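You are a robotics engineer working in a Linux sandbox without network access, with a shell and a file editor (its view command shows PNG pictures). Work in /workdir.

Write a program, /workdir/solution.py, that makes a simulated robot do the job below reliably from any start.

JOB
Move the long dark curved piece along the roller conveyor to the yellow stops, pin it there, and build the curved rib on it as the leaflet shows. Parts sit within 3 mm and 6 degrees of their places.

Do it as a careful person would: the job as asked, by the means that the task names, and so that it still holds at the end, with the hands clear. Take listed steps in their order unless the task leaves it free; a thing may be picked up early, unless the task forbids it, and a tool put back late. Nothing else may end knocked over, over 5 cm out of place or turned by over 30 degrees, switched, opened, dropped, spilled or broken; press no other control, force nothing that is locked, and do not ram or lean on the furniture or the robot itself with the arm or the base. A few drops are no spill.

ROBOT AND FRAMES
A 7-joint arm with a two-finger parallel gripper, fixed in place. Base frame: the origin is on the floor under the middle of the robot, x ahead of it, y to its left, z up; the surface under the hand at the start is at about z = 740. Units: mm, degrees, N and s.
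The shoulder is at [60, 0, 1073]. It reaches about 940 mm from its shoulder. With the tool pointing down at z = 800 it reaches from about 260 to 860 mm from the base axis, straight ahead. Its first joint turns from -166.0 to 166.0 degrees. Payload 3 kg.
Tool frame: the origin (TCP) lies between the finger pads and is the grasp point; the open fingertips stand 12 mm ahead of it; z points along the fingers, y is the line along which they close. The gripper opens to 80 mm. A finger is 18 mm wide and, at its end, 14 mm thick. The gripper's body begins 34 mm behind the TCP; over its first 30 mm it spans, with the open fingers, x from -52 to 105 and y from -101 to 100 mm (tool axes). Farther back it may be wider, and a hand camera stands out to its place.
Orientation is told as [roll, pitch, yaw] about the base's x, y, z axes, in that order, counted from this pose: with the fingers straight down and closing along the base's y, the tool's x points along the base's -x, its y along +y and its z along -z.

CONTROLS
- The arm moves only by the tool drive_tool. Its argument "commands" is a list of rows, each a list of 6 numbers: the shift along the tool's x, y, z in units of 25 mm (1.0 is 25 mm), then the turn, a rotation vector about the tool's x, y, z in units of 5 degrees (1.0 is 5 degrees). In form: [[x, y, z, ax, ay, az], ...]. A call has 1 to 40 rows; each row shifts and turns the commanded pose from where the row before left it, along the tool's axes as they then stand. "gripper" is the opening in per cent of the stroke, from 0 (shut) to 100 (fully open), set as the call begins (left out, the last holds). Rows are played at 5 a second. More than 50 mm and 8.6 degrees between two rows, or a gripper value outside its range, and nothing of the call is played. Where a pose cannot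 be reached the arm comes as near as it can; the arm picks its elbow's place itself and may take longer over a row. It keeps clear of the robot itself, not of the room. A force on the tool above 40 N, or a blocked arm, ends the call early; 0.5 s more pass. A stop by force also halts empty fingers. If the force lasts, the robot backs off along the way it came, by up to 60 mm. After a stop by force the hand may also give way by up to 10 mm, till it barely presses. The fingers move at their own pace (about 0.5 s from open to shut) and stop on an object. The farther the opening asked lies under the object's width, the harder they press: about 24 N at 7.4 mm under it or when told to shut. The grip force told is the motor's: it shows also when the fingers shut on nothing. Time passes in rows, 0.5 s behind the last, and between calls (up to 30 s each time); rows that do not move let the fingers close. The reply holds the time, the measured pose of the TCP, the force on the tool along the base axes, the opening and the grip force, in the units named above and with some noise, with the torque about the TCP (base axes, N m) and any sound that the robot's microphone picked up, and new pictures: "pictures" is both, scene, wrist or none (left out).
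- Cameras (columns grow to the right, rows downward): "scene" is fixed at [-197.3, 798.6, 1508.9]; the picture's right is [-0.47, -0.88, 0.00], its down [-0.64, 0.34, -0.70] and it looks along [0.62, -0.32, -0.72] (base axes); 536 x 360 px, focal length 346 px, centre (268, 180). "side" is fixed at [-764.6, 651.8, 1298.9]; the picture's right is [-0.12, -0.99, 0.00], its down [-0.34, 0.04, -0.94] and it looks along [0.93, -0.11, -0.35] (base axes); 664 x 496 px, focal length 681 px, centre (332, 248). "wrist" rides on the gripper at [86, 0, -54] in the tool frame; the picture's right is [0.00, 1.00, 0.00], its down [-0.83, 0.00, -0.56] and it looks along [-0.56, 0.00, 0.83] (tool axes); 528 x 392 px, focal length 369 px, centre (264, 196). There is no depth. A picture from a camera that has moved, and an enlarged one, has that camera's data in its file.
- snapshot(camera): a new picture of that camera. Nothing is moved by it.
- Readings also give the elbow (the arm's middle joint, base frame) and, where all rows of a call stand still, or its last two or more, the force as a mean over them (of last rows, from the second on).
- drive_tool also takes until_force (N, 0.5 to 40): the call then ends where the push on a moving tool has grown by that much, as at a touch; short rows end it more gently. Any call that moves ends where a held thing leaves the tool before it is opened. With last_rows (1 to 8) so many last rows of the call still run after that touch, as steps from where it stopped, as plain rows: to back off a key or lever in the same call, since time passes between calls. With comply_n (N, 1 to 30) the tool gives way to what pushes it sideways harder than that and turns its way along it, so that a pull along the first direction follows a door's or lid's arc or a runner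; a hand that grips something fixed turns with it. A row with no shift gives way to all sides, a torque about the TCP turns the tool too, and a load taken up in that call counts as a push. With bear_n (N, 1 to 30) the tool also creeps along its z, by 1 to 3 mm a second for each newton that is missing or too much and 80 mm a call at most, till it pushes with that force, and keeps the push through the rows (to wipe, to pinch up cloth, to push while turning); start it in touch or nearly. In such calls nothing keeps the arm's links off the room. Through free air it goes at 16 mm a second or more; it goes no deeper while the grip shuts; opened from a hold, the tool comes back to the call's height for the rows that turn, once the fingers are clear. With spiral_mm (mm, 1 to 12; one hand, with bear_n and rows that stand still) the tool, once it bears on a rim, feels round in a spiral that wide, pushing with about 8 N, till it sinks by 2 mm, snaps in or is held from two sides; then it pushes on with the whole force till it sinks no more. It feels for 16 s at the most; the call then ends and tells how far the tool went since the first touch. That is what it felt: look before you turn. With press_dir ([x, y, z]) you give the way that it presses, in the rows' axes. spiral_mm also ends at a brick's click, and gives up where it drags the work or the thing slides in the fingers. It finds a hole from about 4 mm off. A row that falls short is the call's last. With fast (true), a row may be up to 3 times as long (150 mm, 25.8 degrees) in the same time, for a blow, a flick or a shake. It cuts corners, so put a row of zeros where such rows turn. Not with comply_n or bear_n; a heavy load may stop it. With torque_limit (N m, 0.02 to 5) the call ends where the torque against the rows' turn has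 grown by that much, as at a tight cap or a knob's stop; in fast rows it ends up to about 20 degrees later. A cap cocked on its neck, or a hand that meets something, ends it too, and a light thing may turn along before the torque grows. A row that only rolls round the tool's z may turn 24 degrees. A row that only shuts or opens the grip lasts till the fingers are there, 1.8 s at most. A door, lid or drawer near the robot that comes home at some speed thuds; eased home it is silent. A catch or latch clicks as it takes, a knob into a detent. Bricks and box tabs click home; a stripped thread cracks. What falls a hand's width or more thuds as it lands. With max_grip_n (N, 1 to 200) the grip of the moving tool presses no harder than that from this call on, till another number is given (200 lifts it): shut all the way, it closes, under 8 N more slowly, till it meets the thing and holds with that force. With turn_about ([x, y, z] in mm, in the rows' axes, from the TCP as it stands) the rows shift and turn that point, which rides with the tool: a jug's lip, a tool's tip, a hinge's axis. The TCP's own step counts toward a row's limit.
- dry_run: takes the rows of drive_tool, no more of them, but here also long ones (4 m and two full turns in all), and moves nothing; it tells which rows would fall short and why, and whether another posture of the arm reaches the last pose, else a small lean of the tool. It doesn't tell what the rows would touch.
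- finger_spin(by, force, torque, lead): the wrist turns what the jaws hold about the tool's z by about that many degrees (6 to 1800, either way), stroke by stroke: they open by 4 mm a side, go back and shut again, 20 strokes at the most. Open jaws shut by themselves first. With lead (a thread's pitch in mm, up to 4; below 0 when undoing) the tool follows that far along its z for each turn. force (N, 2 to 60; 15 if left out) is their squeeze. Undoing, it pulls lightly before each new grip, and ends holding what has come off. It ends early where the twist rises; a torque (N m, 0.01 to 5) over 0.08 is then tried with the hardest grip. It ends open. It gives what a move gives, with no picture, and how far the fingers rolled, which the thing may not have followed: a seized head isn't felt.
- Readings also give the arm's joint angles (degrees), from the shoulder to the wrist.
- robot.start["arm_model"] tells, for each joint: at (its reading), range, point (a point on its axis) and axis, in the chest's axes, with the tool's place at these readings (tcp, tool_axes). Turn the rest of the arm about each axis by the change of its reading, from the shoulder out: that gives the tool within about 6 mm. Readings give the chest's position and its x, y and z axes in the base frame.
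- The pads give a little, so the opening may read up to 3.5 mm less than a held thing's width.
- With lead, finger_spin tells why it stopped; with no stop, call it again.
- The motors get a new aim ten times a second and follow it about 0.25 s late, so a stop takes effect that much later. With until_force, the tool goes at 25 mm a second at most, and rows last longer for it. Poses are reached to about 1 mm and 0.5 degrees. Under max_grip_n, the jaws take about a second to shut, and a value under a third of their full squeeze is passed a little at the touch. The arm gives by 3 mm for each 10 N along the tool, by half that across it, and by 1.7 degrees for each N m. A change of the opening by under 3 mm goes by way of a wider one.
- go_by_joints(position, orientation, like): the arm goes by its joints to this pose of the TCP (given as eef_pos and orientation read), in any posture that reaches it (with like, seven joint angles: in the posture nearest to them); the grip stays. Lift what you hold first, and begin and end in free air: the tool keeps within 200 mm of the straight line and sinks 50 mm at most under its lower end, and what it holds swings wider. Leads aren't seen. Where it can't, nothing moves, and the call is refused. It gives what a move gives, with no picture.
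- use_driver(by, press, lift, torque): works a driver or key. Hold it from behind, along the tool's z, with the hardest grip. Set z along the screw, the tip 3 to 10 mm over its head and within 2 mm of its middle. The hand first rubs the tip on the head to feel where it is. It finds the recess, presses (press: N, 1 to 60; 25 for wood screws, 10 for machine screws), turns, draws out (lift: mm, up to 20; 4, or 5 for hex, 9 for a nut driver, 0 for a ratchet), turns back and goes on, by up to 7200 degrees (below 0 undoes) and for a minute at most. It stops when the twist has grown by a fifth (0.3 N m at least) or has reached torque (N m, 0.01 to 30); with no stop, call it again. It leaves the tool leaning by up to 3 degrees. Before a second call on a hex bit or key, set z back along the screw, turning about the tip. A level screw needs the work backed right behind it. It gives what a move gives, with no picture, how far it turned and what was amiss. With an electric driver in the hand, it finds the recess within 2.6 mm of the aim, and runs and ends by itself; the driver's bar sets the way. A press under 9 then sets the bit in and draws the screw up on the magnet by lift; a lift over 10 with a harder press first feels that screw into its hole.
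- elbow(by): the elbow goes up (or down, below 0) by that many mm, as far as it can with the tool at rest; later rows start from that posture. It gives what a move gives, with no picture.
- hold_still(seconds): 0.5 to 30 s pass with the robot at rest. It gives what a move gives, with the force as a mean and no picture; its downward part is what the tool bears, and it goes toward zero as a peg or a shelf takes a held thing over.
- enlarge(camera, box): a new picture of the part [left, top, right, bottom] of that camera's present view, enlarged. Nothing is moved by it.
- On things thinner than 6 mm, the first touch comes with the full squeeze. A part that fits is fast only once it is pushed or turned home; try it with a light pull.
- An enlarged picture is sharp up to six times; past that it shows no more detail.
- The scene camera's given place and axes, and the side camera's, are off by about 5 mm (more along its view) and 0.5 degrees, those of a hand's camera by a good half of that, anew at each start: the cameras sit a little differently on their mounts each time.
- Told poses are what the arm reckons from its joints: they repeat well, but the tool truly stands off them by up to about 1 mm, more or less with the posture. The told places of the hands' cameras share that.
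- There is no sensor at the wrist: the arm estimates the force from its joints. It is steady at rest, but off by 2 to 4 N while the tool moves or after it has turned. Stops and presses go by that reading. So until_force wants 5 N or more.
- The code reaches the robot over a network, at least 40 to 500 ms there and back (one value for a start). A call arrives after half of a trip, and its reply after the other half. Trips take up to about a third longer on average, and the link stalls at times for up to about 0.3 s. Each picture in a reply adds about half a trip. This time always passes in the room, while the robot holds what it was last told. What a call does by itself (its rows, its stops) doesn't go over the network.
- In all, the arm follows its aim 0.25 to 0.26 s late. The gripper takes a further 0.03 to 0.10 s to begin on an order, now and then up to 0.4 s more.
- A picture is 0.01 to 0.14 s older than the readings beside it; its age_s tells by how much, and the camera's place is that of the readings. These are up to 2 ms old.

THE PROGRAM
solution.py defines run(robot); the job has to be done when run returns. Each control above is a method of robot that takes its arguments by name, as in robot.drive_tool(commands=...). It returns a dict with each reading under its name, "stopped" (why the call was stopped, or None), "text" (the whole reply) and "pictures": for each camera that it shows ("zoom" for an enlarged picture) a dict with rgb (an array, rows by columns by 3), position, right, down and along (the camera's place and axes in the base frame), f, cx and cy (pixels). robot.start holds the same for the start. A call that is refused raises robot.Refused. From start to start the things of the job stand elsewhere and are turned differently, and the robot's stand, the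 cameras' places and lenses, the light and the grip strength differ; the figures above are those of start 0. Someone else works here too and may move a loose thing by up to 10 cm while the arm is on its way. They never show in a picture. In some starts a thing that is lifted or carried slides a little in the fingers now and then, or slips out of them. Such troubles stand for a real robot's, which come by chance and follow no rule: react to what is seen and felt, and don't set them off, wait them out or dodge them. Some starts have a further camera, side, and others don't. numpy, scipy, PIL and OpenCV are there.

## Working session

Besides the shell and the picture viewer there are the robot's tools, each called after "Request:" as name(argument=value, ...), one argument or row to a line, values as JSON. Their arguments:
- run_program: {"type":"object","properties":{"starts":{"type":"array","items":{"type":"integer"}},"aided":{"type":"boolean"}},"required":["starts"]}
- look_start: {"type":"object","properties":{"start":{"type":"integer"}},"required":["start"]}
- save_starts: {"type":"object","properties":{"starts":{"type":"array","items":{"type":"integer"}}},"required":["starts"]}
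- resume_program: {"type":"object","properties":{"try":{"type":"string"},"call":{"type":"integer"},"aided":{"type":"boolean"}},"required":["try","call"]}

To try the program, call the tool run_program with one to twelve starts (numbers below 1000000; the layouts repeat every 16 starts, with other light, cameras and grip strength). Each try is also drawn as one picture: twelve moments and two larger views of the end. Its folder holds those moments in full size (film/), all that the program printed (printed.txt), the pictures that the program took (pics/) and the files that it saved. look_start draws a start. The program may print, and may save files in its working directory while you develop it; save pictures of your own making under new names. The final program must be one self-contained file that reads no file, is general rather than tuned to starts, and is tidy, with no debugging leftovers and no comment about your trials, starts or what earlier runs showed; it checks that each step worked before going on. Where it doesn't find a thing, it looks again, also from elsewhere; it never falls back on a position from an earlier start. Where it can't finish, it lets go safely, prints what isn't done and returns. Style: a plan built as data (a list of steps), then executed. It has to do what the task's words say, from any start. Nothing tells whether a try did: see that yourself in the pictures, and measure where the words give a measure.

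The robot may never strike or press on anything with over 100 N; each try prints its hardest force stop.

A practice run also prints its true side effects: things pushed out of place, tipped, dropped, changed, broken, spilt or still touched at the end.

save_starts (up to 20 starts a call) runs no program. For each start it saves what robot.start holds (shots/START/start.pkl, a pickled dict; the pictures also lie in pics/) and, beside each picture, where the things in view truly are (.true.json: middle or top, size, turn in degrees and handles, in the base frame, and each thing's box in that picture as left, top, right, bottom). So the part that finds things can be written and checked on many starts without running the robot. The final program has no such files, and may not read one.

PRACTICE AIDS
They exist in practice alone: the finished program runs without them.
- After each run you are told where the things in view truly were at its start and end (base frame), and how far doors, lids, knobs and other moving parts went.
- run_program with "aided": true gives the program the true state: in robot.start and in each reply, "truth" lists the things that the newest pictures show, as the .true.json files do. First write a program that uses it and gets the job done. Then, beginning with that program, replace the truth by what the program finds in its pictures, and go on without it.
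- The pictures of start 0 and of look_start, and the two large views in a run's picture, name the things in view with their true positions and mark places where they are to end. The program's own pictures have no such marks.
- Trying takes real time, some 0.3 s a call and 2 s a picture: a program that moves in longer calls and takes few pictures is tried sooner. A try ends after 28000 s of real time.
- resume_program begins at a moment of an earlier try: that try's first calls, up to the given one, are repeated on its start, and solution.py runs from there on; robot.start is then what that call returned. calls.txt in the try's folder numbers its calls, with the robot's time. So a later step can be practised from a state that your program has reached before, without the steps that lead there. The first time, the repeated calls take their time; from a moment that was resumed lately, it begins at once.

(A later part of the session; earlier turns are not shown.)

```bash
cd /workdir/dev; ls; wc -l p*.py; cat build.sh; cat p1_geometry.py
```

```text
a1.py
a2.py
a3.py
a4.py
a5.py
a6.py
build.sh
c1.py
c2.py
c3.py
c4.py
c5.py
c6.py
cal0.npy
cases.py
devlib.py
e1.py
e2.py
e3.py
edit.py
ev.sh
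final.py
lib0.py
m1.py
m2.py
m3.py
m4.py
m5.py
m6.py
m7.py
m8.py
m9.py
mont.py
old
old2
ortho.py
p1_geometry.py
p2_drawing.py
p3_vision.py
p4_arm.py
p5_job.py
res.py
show.py
tail.py
tr.sh
x1.py
x_collect.py
x_drop.py
x_dry.py
x_res.py
x_stop.py
  190 p1_geometry.py
  260 p2_drawing.py
  358 p3_vision.py
  135 p4_arm.py
  558 p5_job.py
 1501 total
#!/bin/bash
cd /workdir/dev
cat p1_geometry.py p2_drawing.py p3_vision.py p4_arm.py p5_job.py > final.py
if [ "$1" = final ]; then cp final.py ../solution.py; else cat final.py tail.py $@ > ../solution.py; fi
python3 -c "import sys; sys.path.insert(0,'/workdir'); import solution" && wc -l final.py
"""Builds the curved rib: slides the long piece to the stops, pins it, then fits webs, strip, lugs and eye.

Units are mm, degrees and N. A pose is a 4 x 4 matrix in the base frame unless its name says otherwise.
"""
import collections
import copy
import functools
import itertools
from dataclasses import dataclass, field, replace

import cv2
import numpy as np
from scipy import ndimage
from scipy.optimize import least_squares
from scipy.spatial.transform import Rotation


# ---------------------------------------------------------------- poses

UP = np.array([0.0, 0.0, 1.0])


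def turn(x=0.0, y=0.0, z=0.0):
    """The pose that turns by a rotation vector."""
    pose = np.eye(4)
    pose[:3, :3] = cv2.Rodrigues(np.radians(np.array([x, y, z], float)))[0]
    return pose


def shift(x=0.0, y=0.0, z=0.0):
    pose = np.eye(4)
    pose[:3, 3] = x, y, z
    return pose


def twist(six):
    return shift(*six[:3]) @ turn(*six[3:])


def untwist(pose):
    return np.r_[pose[:3, 3], Rotation.from_matrix(pose[:3, :3]).as_rotvec(degrees=True)]


def inverse(pose):
    result = np.eye(4)
    result[:3, :3] = pose[:3, :3].T
    result[:3, 3] = -pose[:3, :3].T @ pose[:3, 3]
    return result


def apply(pose, points):
    return np.asarray(points, float) @ pose[:3, :3].T + pose[:3, 3]


def apply_each(poses, points):
    """The points as each of many poses places them."""
    return points @ poses[..., :3, :3].swapaxes(-1, -2) + poses[..., None, :3, 3]


def unit(vectors):
    return vectors / np.maximum(np.linalg.norm(vectors, axis=-1, keepdims=True), 1e-9)


def heading(vector):
    return np.degrees(np.arctan2(vector[1], vector[0]))


def angle_between(a, b):
    return np.degrees(np.arccos(np.clip(unit(a) @ unit(b), -1, 1)))


def levelled(pose):
    return shift(*pose[:3, 3]) @ turn(z=heading(pose[:3, 0]))


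def raised(pose, height):
    return shift(z=height) @ pose


def apart(a, b):
    """Distance and angle between two poses."""
    six = untwist(inverse(a) @ b)
    return np.linalg.norm(six[:3]), np.linalg.norm(six[3:])


# ---------------------------------------------------------------- shapes

def rectangle(width, height, at=np.eye(4)):
    corners = np.array([[-1, -1, 0], [1, -1, 0], [1, 1, 0], [-1, 1, 0]]) * [width / 2, height / 2, 0]
    return apply(at, corners)[:, :2]


def arc(radius, start, end, x=0.0, y=0.0, count=25):
    angles = np.radians(np.linspace(start, end, count))
    return np.c_[x + radius * np.cos(angles), y + radius * np.sin(angles)]


def circle(radius, x=0.0, y=0.0):
    return arc(radius, 0, 360, x, y, 37)[:-1]


class Box:
    """A block that is only in the way; a shape is a list of boxes and prisms."""
    edges = np.zeros((0, 13))
    frame = np.eye(4)

    def __init__(self, x0, x1, y0, y1, z0, z1):
        self.low, self.high = np.array([x0, y0, z0], float), np.array([x1, y1, z1], float)

    def crossing(self, eye, points):
        """The rays from the points to the eye, and the shares of them at which they enter and leave the block."""
        rays = eye - points
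        rays[np.abs(rays) < 1e-6] = 1e-6
        first, second = (self.low + 0.1 - points) / rays, (self.high - 0.1 - points) / rays
        enter = np.maximum(np.minimum(first, second).max(1), 0.7 / np.linalg.norm(rays, axis=1))
        return rays, enter, np.minimum(np.maximum(first, second).min(1), 1)

    def hides(self, eye, points):
        _, enter, leave = self.crossing(eye, points)
        return leave > enter

    def skin(self, spacing):
        axes = [np.linspace(a, b, int((b - a) / spacing) + 2) for a, b in zip(self.low, self.high)]
        points = np.array(list(itertools.product(*axes)))
        return points[((points == self.low) | (points == self.high)).any(1)]


class Prism(Box):
    """An outline with holes, drawn out along the z of `frame`.

    `edges` names the edges that are sharp enough to be looked for: top rim, bottom rim, sides.
    """
    CELL = 0.25

    def __init__(self, outline, z0, z1, holes=(), edges="tbs", spacing=1.5, frame=np.eye(4)):
        self.loops = [np.asarray(outline, float)] + [hole[::-1] for hole in holes]
        self.frame = frame
        self.low, self.high = np.r_[self.loops[0].min(0) - 1, z0], np.r_[self.loops[0].max(0) + 1, z1]
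        self.mask = np.zeros(np.ceil((self.high - self.low) / self.CELL).astype(int)[1::-1], np.uint8)
        for index, loop in enumerate(self.loops):
            cells = np.round(((loop - self.low[:2]) / self.CELL - 0.5) * 16).astype(np.int32)
            cv2.fillPoly(self.mask, [cells], int(index == 0), shift=4)
        self.mask = cv2.erode(self.mask, np.ones((3, 3), np.uint8))
        self.edges = self.edge_rows(edges, spacing)

    def edge_rows(self, edges, spacing):
        """Rows of point, tangent, the normals of both faces, and 1 where the faces meet smoothly."""
        rows = [np.zeros((0, 13))]
        heights = np.arange(self.low[2] + 1.2, self.high[2] - 1.1, spacing)
        for loop in self.loops:
            steps = np.roll(loop, -1, 0) - loop
            normals = unit(np.c_[steps[:, 1], -steps[:, 0], np.zeros(len(loop))])
            for start, step, normal, before in zip(loop, steps, normals, np.roll(normals, 1, 0)):
                count = max(1, int(np.linalg.norm(step) / spacing))
                along = start + np.outer((np.arange(count) + 0.5) / count, step)
                for letter, z, face in (("t", self.high[2], 1), ("b", self.low[2], -1)):
                    if letter in edges:
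                        rest = np.r_[z, unit(step), 0, normal, 0, 0, face, 0]
                        rows.append(np.c_[along, np.tile(rest, (count, 1))])
                if "s" in edges:
                    rest = np.r_[0, 0, 1, normal, before, normal @ before > 0.8]
                    rows.append(np.c_[np.tile(start, (len(heights), 1)), heights, np.tile(rest, (len(heights), 1))])
        rows = np.vstack(rows)
        directions = rows[:, 3:12].reshape(-1, 3) @ self.frame[:3, :3].T
        return np.c_[apply(self.frame, rows[:, :3]), directions.reshape(-1, 9), rows[:, 12]]

    def hides(self, eye, points):
        rays, enter, leave = self.crossing(eye, points)
        through = np.flatnonzero(leave > enter)
        shares = enter[through, None] + (leave - enter)[through, None] * np.linspace(0, 1, 16)
        spots = points[through, None, :2] + shares[..., None] * rays[through, None, :2]
        cells = np.clip(((spots - self.low[:2]) / self.CELL).astype(int), 0, np.array(self.mask.shape[::-1]) - 1)
        hidden = np.zeros(len(points), bool)
        hidden[through] = self.mask[cells[..., 1], cells[..., 0]].any(1)
        return hidden

    def skin(self, spacing):
        ring = self.loops[0]
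        ring = np.vstack([np.linspace(a, b, int(np.linalg.norm(b - a) / spacing) + 1, endpoint=False)
                          for a, b in zip(ring, np.roll(ring, -1, 0))])
        levels = np.linspace(self.low[2], self.high[2], int((self.high[2] - self.low[2]) / spacing) + 2)
        stride = round(spacing / self.CELL)
        face = np.argwhere(self.mask[::stride, ::stride])[:, ::-1] * stride * self.CELL + self.low[:2]
        return apply(self.frame, [[x, y, z] for x, y in ring for z in levels]
                     + [[x, y, z] for x, y in face for z in levels[[0, -1]]])


def skin(shape, spacing):
    """Points all over a shape."""
    return np.vstack([solid.skin(spacing) for solid in shape])
```

```bash
cd /workdir/dev; cat p2_drawing.py
```

```text
# ---------------------------------------------------------------- the hand

DOWN = turn(y=180)
CAMERA_IN_TOOL = shift(86.1, 0, -54.2) @ turn(y=-34.23) @ turn(z=90)
SHOULDER = np.array([60.0, 0.0, 1073.0])
FINGER = [Prism([[0, -7], [8, -8], [12, -22], [12, -36], [25, -36], [25, -22], [14, -9], [14, 11.5], [0, 11.5]],
                -9, 9, edges="", frame=turn(z=90) @ turn(x=90))]
HAND_BODY = [Box(-20, 20, -102, 102, -110, -34), Box(-55, -32, -14, 14, -88, -44), Box(74, 110, -15, 15, -90, -49),
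             Box(30, 74, -6, 6, -110, -72), Box(-48, 48, -48, 48, -170, -110)]
FINGER_SKIN, BODY_SKIN = skin(FINGER, 4.0), skin(HAND_BODY, 8.0)
PAD_HALF_WIDTH, PAD_END = 9.0, 11.5


def finger_poses(width):
    return [turn(z=angle) @ shift(y=width / 2) for angle in (0, 180)]


def hand_points(*widths):
    """Points all over the hand, with the fingers at each of these openings."""
    return np.vstack([BODY_SKIN] + [apply(pose, FINGER_SKIN) for width in widths for pose in finger_poses(width)])


# ---------------------------------------------------------------- the station and its parts
# The station's frame lies on the fit-up plate, midway between its pin holes; x runs with the conveyor.
# A part's frame has z upward as the part is fitted, from the face that it then rests on.

RADIUS = 450.0
THICK = 8.0
TABLE = -48.0
TABLE_HEIGHT = 740.0
WEB_ARCS, LUG_ARCS, PIN_ARCS = (-96, -32, 32, 96), (-64, 0, 64), (-156, 156)


def on_arc(length, z=0.0):
    """The pose on the rib's middle line, so far along it from its centre."""
    return shift(y=-RADIUS) @ turn(z=-np.degrees(length / RADIUS)) @ shift(y=RADIUS, z=z)


def band(half_length, holes):
    half = np.degrees(half_length / RADIUS)
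    outline = np.vstack([arc(RADIUS + 17, 90 - half, 90 + half, y=-RADIUS, count=61),
                         arc(RADIUS - 17, 90 + half, 90 - half, y=-RADIUS, count=61)])
    slots = [rectangle(6.5, 18.5, on_arc(length)) for length in WEB_ARCS]
    return [Prism(outline, 0, THICK, slots + holes, spacing=1.8)]


def upright_plate(top, hole):
    """A plate with a tab under it, from its outline above the shoulders."""
    tab = [[-17, 0], [-9, 0], [-9, -6.5], [9, -6.5], [9, 0], [17, 0]]
    return [Prism(np.vstack([tab, top]), -3, 3, [hole], frame=turn(x=90))]


LONG_SHAPE = band(175, [circle(5.2, *on_arc(length)[:2, 3]) for length in PIN_ARCS])
STRIP_SHAPE = band(116, [rectangle(18.5, 6.5, on_arc(length)) for length in LUG_ARCS])
WEB_SHAPE = upright_plate([[17, 40], [9, 40], [9, 46.5], [-9, 46.5], [-9, 40], [-17, 40]], circle(7, 0, 20))
LUG_SHAPE = upright_plate(arc(17, 0, 180, y=16), circle(5.5, 0, 16))
EYE_SHAPE = upright_plate(arc(17, 0, 180, y=34), circle(10, 0, 34))
PIN_SHAPE = [Prism(circle(9.45), 0, 27.3), Prism(circle(4.9), -14, 0, edges="s"), Prism(circle(2.5), -20, -14, edges="")]

STOPS = [(-130.0, 32.3), (130.0, 32.3), (176.9, -9.5)]
LONG_SEAT = shift(y=-on_arc(PIN_ARCS[0])[1, 3])
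FIT_UP_PLATE = [Prism(rectangle(390, 130.4, shift(y=10.7)), -8, 0, [circle(5.15, x) for x in (-152.9, 152.9)], "t", 6.0)
                ] + [Prism(circle(5.7, x, y), 0, 7.7) for x, y in STOPS]
FURNITURE = [Box(-800, 475, -279, 440, -80, TABLE),
             Box(-640, 209, -59, 80, TABLE, -4), Box(-635, 195, -55, 76, -24, 0), Box(-640, 209, -75, 97, TABLE, -45),
             Box(-287, -103, -181, -138, TABLE, -37.5), Box(-299, -91, -181, -138, TABLE, -45),
             Box(-59, 69, -181, -138, TABLE, -37.5), Box(-71, 81, -181, -138, TABLE, -45),
             Box(137, 213, -173, -137, TABLE, -24), Box(123, 227, -173, -137, TABLE, -45),
             Box(-533, -517, -190, -120, TABLE, -36), Box(-413, -397, -190, -120, TABLE, -36),
             ] + [Box(x - 5, x + 5, y - 5, y + 5, 0, 7.7) for x, y in STOPS]
LEAFLET_STAND = Box(-400, 200, 165, 440, TABLE, 280)


class Ground:
    """The heights of the furniture and of the given parts over the bench, each widened by a margin."""
    CORNER = np.array([-900, -400])
    SIZE = np.array([1500, 900])

    def __init__(self, station, parts, margin):
        self.back = inverse(station)
        heights = np.full(self.SIZE, -TABLE_HEIGHT, np.float32)
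        for box in FURNITURE + [LEAFLET_STAND]:
            (x0, y0), (x1, y1) = self.cells(box.low), self.cells(box.high)
            heights[x0:x1, y0:y1] = np.maximum(heights[x0:x1, y0:y1], box.high[2])
        for part in parts:
            points = apply(self.back @ part.pose, part.kind.fine_skin)
            np.maximum.at(heights, self.cells(points), points[:, 2])
        self.heights = cv2.dilate(heights, np.ones((2 * margin + 1, 2 * margin + 1), np.uint8))

    def cells(self, points):
        return tuple(np.clip(points[..., k] - self.CORNER[k], 0, self.SIZE[k] - 1).astype(int) for k in (0, 1))

    def grid(self, height):
        """A grid of points at that height over all that stands on the bench."""
        points = np.dstack(np.meshgrid(np.arange(-760, 460, 4.0), np.arange(-276, 160, 4.0), 0))
        points[..., 2] = self.heights[self.cells(points)] + height
        return apply(inverse(self.back), points)

    def gap(self, poses, points):
        """For each pose, how far the points that ride with it could go down before they meet something."""
        placed = apply_each(self.back @ np.asarray(poses), points)
        return (placed[..., 2] - self.heights[self.cells(placed)]).min(-1)


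LANDMARKS = [("yellow", (x, y, 5.0)) for x, y in STOPS] + [
    ("yellow", (4.7, -159.5, -11.0)), ("red", (-41.3, -159.5, -20.0)), ("red", (50.7, -159.5, -20.0))]


@dataclass
class Rest:
    """A way for a part to rest on a level surface: its pose there and its outline as seen from above."""
    pose: np.ndarray
    outline: tuple
    turns: float = 360.0


def resting(shape, pose, turns=360.0):
    edges = np.vstack([solid.edges for solid in shape])
    rises = (edges[:, 6:12].reshape(-1, 2, 3) @ pose[2, :3]).T
    flat = np.abs(edges[:, 3:6] @ pose[2, :3]) < 0.5
    rim = np.where(edges[:, 12] > 0, (rises[0] > 0) ^ (rises[1] > 0), (rises.max(0) > 0.05) & (rises.min(0) < 0.5))
    edges = edges[flat & rim]
    return Rest(pose, (apply(pose, edges[:, :3]), edges[:, 3:6] @ pose[:3, :3].T), turns)


@dataclass
class Grip:
    """A way to hold a part: the tool's pose in the part's frame, the width held and how much it is disliked.

    The hand comes down open by `play` more than the width. With `feel` it goes on till it touches.
    """
    tool: np.ndarray
    width: float
    cost: float
    feel: bool = False
    play: float = 14.0


def grips(places, spins, leans, width):
    """All grips at these (pose, cost) places, turned about the upright and leaning about the closing line."""
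    return [Grip(place @ turn(z=spin) @ turn(y=lean) @ DOWN, width, cost + abs(lean) / 10)
            for (place, cost), spin, lean in itertools.product(places, spins, leans)]


def low_grips(rest, heights, width):
    """Grips on an upright part that lies on its side: the hand leans toward its top, a pad's corner all but down."""
    result = []
    for height, lean, side in itertools.product(heights, (50, 44, 38, 30), (-1, 1)):
        x, y, _ = apply(rest.pose, [0, 0, height])
        tool = (shift(x, y, 1.5) @ turn(z=heading(rest.pose[:3, 2])) @ turn(y=lean) @ turn(z=90 + 90 * side) @ DOWN
                @ shift(-side * PAD_HALF_WIDTH, 0, -PAD_END))
        result.append(Grip(inverse(rest.pose) @ tool, width, 4 + (50 - lean) / 10 + abs(height - heights[0]) / 3, True))
    return result


TUMBLED, TILTED = (9, 9, 9, 100, 100, 100), (7, 7, 7, 20, 6, 3)


@dataclass(eq=False)
class Kind:
    """A kind of part.

    surface: points at which its colour is checked. tab: how deep it goes into its seat. alike: turns that leave
    it looking the same. rests: the first is how it is laid down, its top toward -y. racks: the slots that hold it.
    areas: where loose ones are first looked for. levels: the heights of what it may lie on. sight: from how far
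    it is looked at. scatter: how far it may be shifted and turned from where it seems to be.
    """
    name: str
    shape: list
    colour: str
    surface: np.ndarray
    tab: float
    grips: list
    alike: list
    rests: list
    racks: tuple = ()
    areas: tuple = ()
    levels: tuple = (TABLE + 2, 2.0, 55.0)
    sight: float = 200.0
    scatter: tuple = TUMBLED

    def skin(self):
        return skin(self.shape, 4.0)

    def fine_skin(self):
        return skin(self.shape, 1.0)

    def centre(self):
        return self.skin.mean(0)

    def all_grips(self):
        return [replace(grip, tool=spin @ grip.tool) for grip in self.grips for spin in self.alike]

    def distance(self, a, b):
        """How far a part of this kind has to move from one pose to look as it does in the other."""
        return min(np.linalg.norm(apply(a, self.surface) - apply(b @ spin, self.surface), axis=1).max()
                   for spin in self.alike)


def plate_faces(xs, zs):
    rims = [[x, 0, z] for x in (-17, 17) for z in (3, 6, 9, 12, 15)]
    return np.array(list(itertools.product(xs, (-3, 3), zs)) + rims, float)


def band_faces(half_length):
    return np.array([apply(on_arc(length), [0, y, z]) for length in range(-half_length, half_length + 1, 10)
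                     for y in (-13, 13) for z in (0, THICK)])


def lying(shape, middle, half_thickness=3.0, turns=360.0):
    return resting(shape, shift(z=half_thickness) @ turn(x=90) @ shift(z=-middle), turns)


def in_rack(*places):
    return tuple(shift(x, -159.5, -37.3) @ turn(z=90) for x in places)


LEANS = (0, -6, 6, -12, 12, -18, 18, -24, 24, -34, 34, -45, 45)
HALF_TURNS = [turn(z=0), turn(z=180)]
END_FOR_END = shift(z=40) @ turn(x=180)
LYING_PIN, LYING_WEB = lying(PIN_SHAPE, 12, 9.45), lying(WEB_SHAPE, 20, turns=180.0)
LYING_LUG, LYING_EYE = lying(LUG_SHAPE, 14), lying(EYE_SHAPE, 20)
PIN_SURFACE = np.array([[x, y, z] for x, y in circle(9.3)[::3] for z in (5, 13, 21)]
                       + [[x, y, 27.3] for x, y in circle(5)[::6]])

LONG = Kind("long curved piece", LONG_SHAPE, "", band_faces(170), 0.0,
            grips([(on_arc(length, 14), abs(length) / 40) for length in range(-160, 161, 20)], (0, 180), (0,), 34.0),
            [np.eye(4)], [resting(LONG_SHAPE, np.eye(4))], areas=[(-420, 0, 0)], levels=(0.0, TABLE),
            sight=280, scatter=TILTED)
PIN = Kind("locating pin", PIN_SHAPE, "blue", PIN_SURFACE, 20.0,
           grips([(shift(z=14), 0), (shift(z=19), 1), (shift(z=25), 3)], (0,), (0, -10, 10, -20, 20, -32, 32), 19.0)
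           + low_grips(LYING_PIN, (14, 18), 19.0),
           [turn(z=angle) for angle in range(0, 360, 15)],
           [LYING_PIN, resting(PIN_SHAPE, shift(z=20), 10.0), resting(PIN_SHAPE, shift(z=27.3) @ turn(x=180), 10.0)],
           areas=[(-30, -160, TABLE), (170, -160, TABLE)], levels=(TABLE + 2, 0.0))
WEB = Kind("web plate", WEB_SHAPE, "", plate_faces((-12, 12), (5, 15, 25, 35)), 7.5,
           grips([(shift(z=24), 0), (shift(z=32), 2)], (90,), LEANS, 34.0)
           + grips([(shift(z=24), 3), (shift(z=35), 4)], (0,), LEANS, 6.0) + low_grips(LYING_WEB, (26, 33), 34.0),
           HALF_TURNS + [END_FOR_END @ spin for spin in HALF_TURNS], [LYING_WEB],
           racks=in_rack(-126.3, -172.3, -218.3, -264.3))
STRIP = Kind("short curved strip", STRIP_SHAPE, "", band_faces(110), 7.5,
             grips([(on_arc(length, z), abs(length) / 5 + z / 3) for length in (0, -10, 10, -20, 20)
                    for z in (3, 8, 11, 13.3)], (0, 180), LEANS, 34.0),
             [np.eye(4)], [resting(STRIP_SHAPE, np.eye(4))], areas=[(-460, -160, TABLE)],
             levels=(TABLE + 6, 2.0, 54.0), sight=240, scatter=TILTED)
LUG = Kind("fixing lug", LUG_SHAPE, "red", plate_faces((-11, -8, 8, 11), (4, 12, 22)), 7.5,
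           grips([(shift(z=16), 0), (shift(z=21), 1)], (0,), LEANS, 6.0)
           + grips([(shift(z=16), 3)], (90,), LEANS, 34.0) + low_grips(LYING_LUG, (14, 16), 34.0),
           HALF_TURNS, [LYING_LUG], racks=in_rack(-41.3, 50.7))
EYE = Kind("lifting eye", EYE_SHAPE, "yellow", plate_faces((-13, -5, 5, 13), (4, 12, 20)), 7.5,
           grips([(shift(z=24), 0), (shift(z=30), 1)], (0,), LEANS, 6.0)
           + grips([(shift(z=24), 3)], (90,), LEANS, 34.0) + low_grips(LYING_EYE, (20, 27), 34.0),
           HALF_TURNS, [LYING_EYE], racks=in_rack(4.7))
KINDS = (LONG, PIN, WEB, STRIP, LUG, EYE)
```

```bash
cd /workdir/dev; cat p3_vision.py
```

```text
# ---------------------------------------------------------------- pictures

DIRECTIONS = 12
# Rounds of a scatter search: poses tried, share of the spread, its limit, reach of an edge, edge points, poses kept.
SCATTERINGS = ((30000, 1.0, 180, 6.0, 100, 300), (9000, 0.35, 8, 4.0, 150, 150),
               (5000, 0.15, 4, 2.5, 250, 80), (3000, 0.06, 2, 1.5, 320, 500))


class View:
    """A picture with its camera. `mount` is the correction of the told camera pose, in the camera's axes."""

    def __init__(self, picture, mount=np.eye(4), width=80.0):
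        self.told = np.eye(4)
        self.told[:3] = np.array([picture[key] for key in ("right", "down", "along", "position")], float).T
        self.told[:3, :3] = Rotation.from_matrix(self.told[:3, :3]).as_matrix()
        self.pose = self.told @ mount
        self.f, self.centre = picture["f"], np.array([picture["cx"], picture["cy"]])
        self.rgb = cv2.GaussianBlur(np.asarray(picture["rgb"], np.float32), (0, 0), 0.7)
        self.size = np.array(self.rgb.shape[1::-1])
        self.tool = self.told @ inverse(CAMERA_IN_TOOL)
        self.fingers = [(FINGER, self.tool @ pose) for pose in finger_poses(width)]

    def project(self, points, pose=None):
        local = apply(inverse(self.pose if pose is None else pose), points)
        return self.centre + self.f * local[..., :2] / np.maximum(local[..., 2:], 1.0)

    def on_level(self, pixels, z):
        """Where the rays through these pixels meet a level plane."""
        pixels = np.asarray(pixels, float)
        rays = np.concatenate([(pixels - self.centre) / self.f, np.ones(pixels.shape[:-1] + (1,))], -1)
        rays = rays @ self.pose[:3, :3].T
        return self.pose[:3, 3] + rays * (z - self.pose[2, 3]) / np.minimum(rays[..., 2:], -1e-3)

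    def shows(self, pixels, margin=3):
        return ((pixels > margin) & (pixels < self.size - margin)).all(-1)

    def read(self, image, pixels):
        """The image's values at a two-dimensional array of pixels."""
        return cv2.remap(image, (pixels - 0.5).astype(np.float32), None, cv2.INTER_LINEAR,
                         borderMode=cv2.BORDER_REPLICATE)

    def edge_maps(self):
        """For each of a number of directions, the picture's edges that run that way."""
        doubled = doubled_slope(self.rgb)
        slope = 100 * np.sqrt(doubled)
        edges = cv2.Canny(slope.real.astype(np.int16), slope.imag.astype(np.int16), 120, 200, L2gradient=True) > 0
        directions = np.linspace(0, 2 * np.pi, DIRECTIONS, endpoint=False)[:, None, None]
        return edges & (np.cos(np.angle(-doubled) - directions) > 0.85)

    def edge_distances(self):
        return np.minimum([cv2.distanceTransform(np.uint8(~edges), cv2.DIST_L2, 5) for edges in self.edge_maps], 50)

    def off_axis(self, point):
        return angle_between(self.pose[:3, 2], point - self.pose[:3, 3])

    def covered(self, points, radius):
        """The pixels near these points."""
        pixels = self.project(points)
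        mask = np.zeros(self.size[::-1], np.uint8)
        mask[tuple(pixels[self.shows(pixels, 0)].astype(int).T[::-1])] = 1
        return widened(mask, radius) > 0

    def news(self, earlier, explained):
        """The view with only the edges that an earlier one from the same place lacks, away from the explained points."""
        there = earlier.project(self.on_level(np.dstack(np.meshgrid(*map(np.arange, self.size))) + 0.5, TABLE_HEIGHT + 20))
        old, new = np.log(earlier.read(earlier.rgb, there) + 20), np.log(self.rgb + 20)
        new -= np.median(new - old, axis=(0, 1))
        change = np.maximum(new - widened(old, 1), -widened(-old, 1) - new).max(2)
        kept = [edges & (earlier.read(widened(np.uint8(former), 2), there) > 0)
                for edges, former in zip(self.edge_maps, earlier.edge_maps)]
        fingers = np.vstack([apply(pose, FINGER_SKIN) for _, pose in self.fingers])
        view = copy.copy(self)
        view.edge_maps = (self.edge_maps & (widened(change, 2) > 0.1) & ~np.any(kept, 0) & earlier.shows(there)
                          & ~self.covered(explained, 3) & ~self.covered(fingers, 14))
        return view


def widened(image, radius):
    return cv2.dilate(image, np.ones((2 * radius + 1, 2 * radius + 1), np.uint8))


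def doubled_slope(rgb):
    """The square of the contrast's slope as a complex number, which is the same for both senses of an edge."""
    slope = np.gradient(rgb, axis=1) + 1j * np.gradient(rgb, axis=0)
    return (slope ** 2).sum(2) * (40 / (rgb.mean(2) + 25)) ** 2


def hidden_from(view, points, others):
    hidden = np.zeros(len(points), bool)
    for shape, pose in others:
        for solid in shape:
            back = inverse(pose @ solid.frame)
            hidden |= solid.hides(apply(back, view.pose[:3, 3]), apply(back, points))
    return hidden


def visible_edges(view, shape, pose, others=()):
    """Points and tangents, in the shape's frame, of the edges that the view should show."""
    edges = np.vstack([solid.edges for solid in shape])
    sight = apply(inverse(pose), view.pose[:3, 3]) - edges[:, :3]
    first, second = (sight * edges[:, 6:9]).sum(1) > 0, (sight * edges[:, 9:12]).sum(1) > 0
    edges = edges[np.where(edges[:, 12] > 0, first ^ second, first | second)]
    edges = edges[view.shows(view.project(apply(pose, edges[:, :3])))]
    edges = edges[~hidden_from(view, apply(pose, edges[:, :3]), [(shape, pose)] + list(others))]
    return edges[:, :3], edges[:, 3:6]


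def edge_normals(view, points, tangents):
    pixels = view.project(points)
    along = unit(view.project(points + 0.2 * tangents) - pixels)
    return pixels, along[..., ::-1] * [1, -1]


def match_edges(view, points, tangents, reach):
    """For each model point, the picture's edge across it within `reach` pixels.

    Gives its pixel, its normal (toward the brighter side) and a weight.
    """
    pixels, normals = edge_normals(view, points, tangents)
    steps = np.arange(-np.ceil(reach) - 1.5, np.ceil(reach) + 1.6, 0.5)
    line = pixels[:, None] + steps[None, :, None] * normals[:, None]
    along = normals[:, None, ::-1] * [1, -1]
    profile = sum(view.read(view.rgb, line + k * along) for k in (-1.2, 0, 1.2)) / 3
    slope = np.linalg.norm(profile[:, 2:] - profile[:, :-2], axis=2)
    before, here, after = slope[:, :-2], slope[:, 1:-1], slope[:, 2:]
    steps = steps[2:-2]
    contrast = 40 * here / (profile[:, 2:-2].mean(2) + 25)
    peaks = (here >= before) & (here > after) & (contrast > 1.2)
    merit = peaks * np.sqrt(np.minimum(contrast, 12)) * np.exp(-0.5 * (steps / (0.6 * reach)) ** 2)
    best = np.arange(len(points)), merit.argmax(1)
    bend = np.minimum(before[best] - 2 * here[best] + after[best], -1e-6)
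    offset = steps[best[1]] + np.clip(0.25 * (before[best] - after[best]) / bend, -0.5, 0.5)
    rising = (profile[:, 4:] - profile[:, :-4]).sum(2)[best] > 0
    return (pixels + offset[:, None] * normals, np.where(rising[:, None], normals, -normals),
            peaks[best] * np.minimum(contrast[best] / 5, 1))


def solve_edges(arrange, spread, reaches, guess=0.0):
    """Finds the unknowns that lay the models' edges on the pictures' edges.

    arrange(unknowns) lists (view, camera pose, shape, pose, others); `spread` is how far each unknown may be
    from zero. One more unknown takes up the fraction of a pixel by which bright faces look too large.
    Gives the unknowns, the share of edge points that found their edge, and the number of points.
    """
    spread = np.r_[spread, 0.5]
    free = np.flatnonzero(spread > 0)
    unknowns = np.r_[np.zeros(len(spread) - 1) + guess, 0.0]
    errors = weights = np.zeros(0)
    for reach in reaches:
        matches = []
        for view, camera, shape, pose, others in arrange(unknowns[:-1]):
            view.pose = camera
            points, tangents = visible_edges(view, shape, pose, others)
            if len(points):
                matches.append((points,) + match_edges(view, apply(pose, points), tangents @ pose[:3, :3].T, reach))
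            else:
                matches.append((points, np.zeros((0, 2)), np.zeros((0, 2)), np.zeros(0)))
        weights = np.concatenate([match[3] for match in matches])
        if len(weights) < 10:
            return unknowns[:-1], 0.0, len(weights)

        def residuals(values):
            return np.concatenate([((view.project(apply(pose, points), camera) - found) * normals).sum(1)
                                   for (view, camera, _, pose, _), (points, found, normals, _)
                                   in zip(arrange(values[:-1]), matches)]) + values[-1]

        errors = residuals(unknowns)
        slopes = np.array([residuals(unknowns + 0.01 * np.eye(len(spread))[k]) - errors for k in free]).T / 0.01
        for scale in (0.6, 0.35, 0.2, 0.2):
            trust = weights / (1 + (errors / max(scale * reach, 0.4)) ** 2) ** 2 / max(1.0, reach / 2) ** 2
            step = np.linalg.solve((slopes.T * trust) @ slopes + np.diag(spread[free] ** -2),
                                   -(slopes.T * trust) @ errors - unknowns[free] / spread[free] ** 2)
            unknowns[free] += step
            errors = errors + slopes @ step
    return unknowns[:-1], float(np.mean((weights > 0) & (np.abs(errors) < 0.9))), len(weights)


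def fit_pose(shape, pose, views, spread, others=(), reach=3.0, about=None):
    """Lays a shape on its edges in the views, from a guess that is within `reach` mm.

    `spread` is how far the guess may be off along and about the axes of the pose `about` (else its own).
    Gives the pose and the share of its visible edges that were found.
    """
    about = pose if about is None else about
    rest = inverse(about) @ pose
    scale = np.mean([view.f / np.linalg.norm(view.pose[:3, 3] - pose[:3, 3]) for view in views])
    reaches = np.geomspace(max(reach * scale, 2.0), 1.6, 5)

    def arrange(six):
        return [(view, view.pose, shape, about @ twist(six) @ rest, list(others) + view.fingers) for view in views]

    six, support, count = solve_edges(arrange, spread, np.r_[reaches, 1.6])
    return about @ twist(six) @ rest, support * min(1.0, count / 30)


def edge_scores(view, edges, poses, reach):
    """For each of many poses, how near the edges that face the camera come to like edges of the picture."""
    local = (inverse(view.pose) @ poses).astype(np.float32)
    points = apply_each(local, edges[:, :3])
    eyes = -(local[:, None, :3, 3] @ local[:, :3, :3])[:, 0]
    first, second = (eyes @ normals.T > (normals * edges[:, :3]).sum(1) for normals in (edges[:, 6:9], edges[:, 9:12]))
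    flat = points[..., :2] / points[..., 2:]
    pixels = view.centre + view.f * flat
    seen = np.where(edges[:, 12] > 0, first ^ second, first | second) & view.shows(pixels)
    tangents = (edges[:, 3:6] @ local[:, :3, :3].swapaxes(1, 2))[seen]
    runs = tangents[:, :2] - flat[seen] * tangents[:, 2:]
    direction = np.round(np.arctan2(runs[:, 1], runs[:, 0]) * DIRECTIONS / np.pi).astype(int) % DIRECTIONS
    column, row = pixels[seen].astype(int).T
    misses = view.edge_distances[direction, row, column] * points[seen, 2] / view.f
    return np.bincount(np.nonzero(seen)[0], np.maximum(0, 1 - misses / reach), len(poses)) / (seen.sum(1) + 5)


def scatter_search(kind, pose, views, spread, about, ground=None):
    """The few poses that suit the views best among many that are scattered round a guess, ever more narrowly.

    `spread` is as for fit_pose. With a ground, the first ones are made to rest on it.
    """
    random = np.random.default_rng(len(views))
    edges = random.permutation(np.vstack([solid.edges for solid in kind.shape]).astype(np.float32))
    poses = pose[None]
    for count, share, most, reach, points, kept in SCATTERINGS:
        noise = random.normal(size=(count, 6)) * np.minimum(np.multiply(spread, share), most)
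        moves = np.tile(np.eye(4), (count, 1, 1))
        moves[:, :3, :3], moves[:, :3, 3] = Rotation.from_rotvec(noise[:, 3:], degrees=True).as_matrix(), noise[:, :3]
        poses = about @ moves @ inverse(about) @ poses[random.integers(len(poses), size=count)]
        if ground and share == 1.0:
            poses[:, 2, 3] -= ground.gap(poses, edges[:points, :3])
        poses = poses[np.argsort(-sum(edge_scores(view, edges[:points], poses, reach) for view in views))[:kept]]
    distinct = []
    for pose in poses:
        if len(distinct) < 3 and all(kind.distance(pose, other) > 4 for other in distinct):
            distinct.append(pose)
    return distinct


def busiest_places(views, grid, size):
    """The points of a grid at which the views have most edges within about that size, the busiest first."""
    total, count = 0.0, 0.5
    for view in views:
        pixels = view.project(grid)
        blur = size * view.f / (view.pose[2, 3] - TABLE_HEIGHT)
        density = cv2.GaussianBlur(np.float32(view.edge_maps.any(0)), (0, 0), blur)
        total, count = total + view.read(density, pixels) * view.shows(pixels, 10), count + view.shows(pixels, 10)
    density = total / count
    peaks = (density == ndimage.maximum_filter(density, 11)) & (density > 0.012)
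    return grid[peaks][np.argsort(-density[peaks])]


def colour_masks(rgb):
    """Where the colours are the yellow, the red and the blue of the painted parts."""
    red, green, blue = np.moveaxis(rgb + 6.0, -1, 0)
    return {"yellow": (red > 1.9 * blue) & (green > 1.55 * blue) & (red > 70),
            "red": (red > 1.55 * green) & (red > 1.55 * blue) & (green < 1.35 * blue),
            "blue": (blue > 1.6 * red) & (green > 1.25 * red)}


def blob_centres(mask):
    count, _, stats, centres = cv2.connectedComponentsWithStats(mask.astype(np.uint8))
    return centres[1:][stats[1:, cv2.CC_STAT_AREA] >= 3] + 0.5


def station_in(view):
    """The station's pose from its yellow stops and painted parts, and how many of them are seen there."""
    masks = colour_masks(view.rgb)
    seen = [view.on_level(blob_centres(masks[colour]), TABLE_HEIGHT - TABLE + point[2])[:, :2] for colour, point in LANDMARKS]
    model = np.array([point[:2] for _, point in LANDMARKS])
    best, best_score = None, 0.0
    for i, j in itertools.combinations([k for k in range(len(seen)) if len(seen[k])], 2):
        span = model[j] - model[i]
        for a, b in itertools.product(seen[i], seen[j]):
            if abs(np.linalg.norm(b - a) - np.linalg.norm(span)) > 14:
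                continue
            pose = (shift(*(a + b) / 2, TABLE_HEIGHT - TABLE) @ turn(z=heading(b - a) - heading(span))
                    @ shift(*-(model[i] + model[j]) / 2))
            places = apply(pose, np.c_[model, np.zeros(len(model))])[:, :2]
            misses = [np.linalg.norm(blobs - place, axis=1).min() for blobs, place in zip(seen, places) if len(blobs)]
            score = sum(max(0.0, 1 - (miss / 20) ** 2) for miss in misses)
            if score > best_score:
                best, best_score = pose, score
    return best, best_score


def calibrate(views, station):
    """The camera's mount and the station's pose that suit all these views, and how well the worst view then fits."""
    spread = np.array([3, 3, 3, 0.5, 0.5, 0.5, 5, 5, 5, 1e-3, 1e-3, 1])
    stops = np.array([[x, y, 5.0] for x, y in STOPS])
    sighted = []
    for view in views:
        blobs = blob_centres(colour_masks(view.rgb)["yellow"])
        for stop, pixel in zip(stops, view.project(apply(station, stops))):
            misses = np.linalg.norm(blobs - pixel, axis=1)
            if view.shows(pixel, 30) and (misses < 40).any():
                sighted.append((view, stop, blobs[misses.argmin()]))

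    def stop_misses(unknowns):
        misses = [view.project(apply(station @ twist(unknowns[6:]), stop), view.told @ twist(unknowns[:6])) - blob
                  for view, stop, blob in sighted]
        return np.concatenate(misses + [unknowns / spread])

    def arrange(unknowns):
        return [(view, view.told @ twist(unknowns[:6]), FIT_UP_PLATE, station @ twist(unknowns[6:]), view.fingers)
                for view in views]

    rough = least_squares(stop_misses, np.zeros(12), loss="soft_l1", x_scale=spread).x
    unknowns, _, _ = solve_edges(arrange, spread, (6, 5, 4, 3, 2, 1.6, 1.6), rough)
    worst = min(solve_edges(lambda _: [scene], [], [2.0])[1] for scene in arrange(unknowns))
    return twist(unknowns[:6]), station @ twist(unknowns[6:]), worst


def colour_share(view, kind, pose, others):
    """The share of the part's painted surface, as far as it is in sight, that has the kind's colour."""
    points = apply(pose, kind.surface)
    points = points[view.shows(view.project(points))]
    points = points[~hidden_from(view, points, [(kind.shape, pose)] + list(others) + view.fingers)]
    if len(points) < 4:
        return 0.0
    masks = colour_masks(view.read(view.rgb, view.project(points)[None]))
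    return float(np.mean(masks[kind.colour] if kind.colour else ~np.any(list(masks.values()), axis=0)))


def outline_matches(view, kind, rest, level, count=4):
    """Likely poses of a part that rests on a level surface, by the match of its outline from above."""
    points, tangents = rest.outline
    radius = np.linalg.norm(points[:, :2], axis=1).max()
    cell = 1.0 if radius < 60 else 2.0
    height = level + points[:, 2].mean()
    frame = view.on_level(view.size * [[0, 0], [1, 0], [0, 1], [1, 1]], height)[:, :2]
    corner = np.maximum(frame.min(0), view.pose[:2, 3] - 450)
    far_corner = np.minimum(frame.max(0), view.pose[:2, 3] + 450)
    x, y = np.meshgrid(np.arange(corner[0], far_corner[0], cell), np.arange(corner[1], far_corner[1], cell))
    pixels = view.project(np.dstack([x, y, np.full(x.shape, height)]))
    flat = cv2.GaussianBlur(view.read(view.rgb, pixels), (0, 0), 0.8)
    doubled = doubled_slope(flat) * view.shows(pixels)
    doubled = doubled / (np.abs(doubled) + 1.0)
    doubled = cv2.GaussianBlur(np.dstack([doubled.real, doubled.imag]).astype(np.float32), (0, 0), 0.8)
    size = int(radius / cell) + 2
    best, best_angle = np.full(x.shape, -1.0), np.zeros(x.shape)
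    for angle in np.arange(0, rest.turns, min(10.0, np.degrees(2.5 * cell / radius))):
        spin = turn(z=angle)
        cells = np.round(apply(spin, points)[:, :2] / cell).astype(int) + size
        across = -(apply(spin, tangents)[:, :2] @ [1, 1j]) ** 2
        score = 0.0
        for channel, values in enumerate((across.real, across.imag)):
            kernel = np.zeros((2 * size + 1, 2 * size + 1), np.float32)
            np.add.at(kernel, (cells[:, 1], cells[:, 0]), values / len(points))
            score = score + cv2.filter2D(doubled[..., channel], -1, kernel, borderType=cv2.BORDER_CONSTANT)
        best_angle[score > best] = angle
        best = np.maximum(best, score)
    if kind.colour:
        best *= cv2.blur(colour_masks(flat)[kind.colour].astype(np.float32), (15, 15)) > 0.3
    rows, columns = np.nonzero((best == ndimage.maximum_filter(best, 15)) & (best > 0.22))
    order = np.argsort(-best[rows, columns])[:count]
    return [shift(x[r, c], y[r, c], level) @ turn(z=best_angle[r, c]) @ rest.pose
            for r, c in zip(rows[order], columns[order])]
```

```bash
cd /workdir/dev; cat p4_arm.py
```

```text
# ---------------------------------------------------------------- the arm

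ROW_UNITS = np.array([25, 25, 25, 5, 5, 5])
MOST_ROWS = 40
STROKE = 80.0


class Trouble(Exception):
    """Something did not go as it should."""


def stretch(tool):
    """How far the upper arm and the forearm have to span for this pose of the tool."""
    wrist = tool[:3, 3] - 207 * tool[:3, 2] - SHOULDER
    along = wrist @ tool[:3, 2]
    return np.hypot(along, np.sqrt(wrist @ wrist - along ** 2) - 88)


def lean_and_yaw(tool):
    """The tool's lean as a rotation vector, and its yaw from the direction that points away from the robot."""
    lean = unit(np.cross(tool[:3, 2], UP)) * angle_between(-tool[:3, 2], UP)
    yaw = heading((turn(*-lean) @ tool @ DOWN)[:3, 0]) - heading(tool[:3, 3] - SHOULDER)
    return lean, (yaw + 135) % 360 - 135


def strain(tool):
    """How awkward a pose of the tool is for the arm; infinite where it is out of reach."""
    span, lean, yaw = stretch(tool), angle_between(-tool[:3, 2], UP), lean_and_yaw(tool)[1]
    if not 230 < span < 714 or abs(yaw - 45) > 150 or lean > 65:
        return np.inf
    return max(0.0, span - 690) / 8 + ((yaw - 20) / 90) ** 2 + (lean / 45) ** 4


def way(start, end, step):
    """Poses on the straight way to `end`, in steps that one row can take; the yaw stays in the wrist's range."""
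    ends = []
    for tool in (start, end):
        lean, yaw = lean_and_yaw(tool)
        ends.append(np.r_[tool[:3, 3], lean, yaw + heading(tool[:3, 3] - SHOULDER)])
    change = ends[1] - ends[0]
    count = int(max(np.linalg.norm(change[:3]) / step, (np.linalg.norm(change[3:6]) + abs(change[6])) / 8)) + 1
    return [twist(state[:6]) @ turn(z=state[6]) @ DOWN for state in np.linspace(*ends, count + 1)[1:]]


def arch(heights):
    """The indices at which a string bends that is drawn taut over these evenly spaced heights."""
    bends = [0]
    while (last := bends[-1]) < len(heights) - 1:
        slopes = (heights[last + 1:] - heights[last]) / np.arange(1, len(heights) - last)
        bends.append(last + 1 + np.flatnonzero(slopes > slopes.max() - 0.05)[-1])
    return bends


class Arm:
    """The robot's controls in terms of poses. `pose` is where the tool is, `aim` where it was told to be."""

    def __init__(self, robot):
        self.robot = robot
        self.mount = np.eye(4)
        self.loaded = False
        self.read(robot.start)
        self.aim = self.pose

    def read(self, reply):
        self.pose = shift(*reply["eef_pos"])
        self.pose[:3, :3] = Rotation.from_euler("xyz", reply["orientation"], degrees=True).as_matrix() @ DOWN[:3, :3]
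        self.width, self.force, self.stopped = reply["width"], np.array(reply["force"]), reply["stopped"]
        self.elbow_swing = abs(reply["joint angles"][2])
        if self.loaded and self.width < 2:
            self.loaded, self.aim = False, self.pose
            raise Trouble("the part has slipped out of the hand")
        return reply

    def route(self, targets, step):
        """Poses that lead straight to each target in turn, with a short rest at each."""
        return [pose for start, end in zip((self.aim,) + targets, targets) for pose in way(start, end, step) + [end]]

    def rows(self, poses):
        return [(untwist(inverse(a) @ b) / ROW_UNITS).tolist() for a, b in zip([self.aim] + poses, poses)]

    def reaches(self, *targets):
        """Whether the arm could go through these poses; nothing moves."""
        poses = self.route(targets, 40.0)
        poses = poses[::-(len(poses) // MOST_ROWS + 1)][::-1]
        return "would fall short" not in self.robot.dry_run(commands=self.rows(poses))["text"]

    def move(self, *targets, step=40.0, **options):
        """Goes through these poses until something stops it."""
        poses = self.route(targets, step)
        for first in range(0, len(poses), MOST_ROWS):
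            leg = poses[first:first + MOST_ROWS]
            reply = self.read(self.robot.drive_tool(commands=self.rows(leg), **options))
            if self.stopped or "out of reach" in reply["text"]:
                self.aim = self.pose
                return
            self.aim = leg[-1]

    def go(self, *targets, **options):
        """A move through free air; it has to arrive. What it misses by tells where the aim truly lies."""
        self.move(*targets, **options)
        if not self.stopped and max(apart(self.pose, targets[-1])) > 2.5 and np.linalg.norm(self.force) < 8:
            self.aim = self.pose
            self.move(targets[-1], **options)
        if self.stopped or max(apart(self.pose, targets[-1])) > 2.5:
            raise Trouble(f"the arm did not arrive ({self.stopped or 'blocked or out of reach'})")
        self.aim = self.aim @ twist(0.25 * untwist(inverse(self.aim) @ self.pose))

    def lower(self, level, force):
        """Goes straight down to a level, or until it meets that force."""
        target = raised(self.aim, level - self.aim[2, 3])
        self.move(target, step=2.0, until_force=force)
        if self.stopped:
            self.aim = raised(target, self.pose[2, 3] - level)

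    def feel_in(self):
        """Bears straight down and feels round for the hole."""
        self.stand(2, bear_n=12.0, spiral_mm=3.5, press_dir=(-self.pose[2, :3]).tolist())
        self.aim = self.pose

    def raise_elbow(self):
        if self.elbow_swing > 35:
            self.read(self.robot.elbow(by=80))
            self.aim = self.pose

    def stand(self, rows=1, **options):
        return self.read(self.robot.drive_tool(commands=[[0.0] * 6] * rows, **options))

    def open(self, width):
        self.loaded = False
        self.stand(3, gripper=float(min(100.0, 100 * width / STROKE)))

    def look(self):
        return View(self.stand(pictures="wrist")["pictures"]["wrist"], self.mount, self.width)
```

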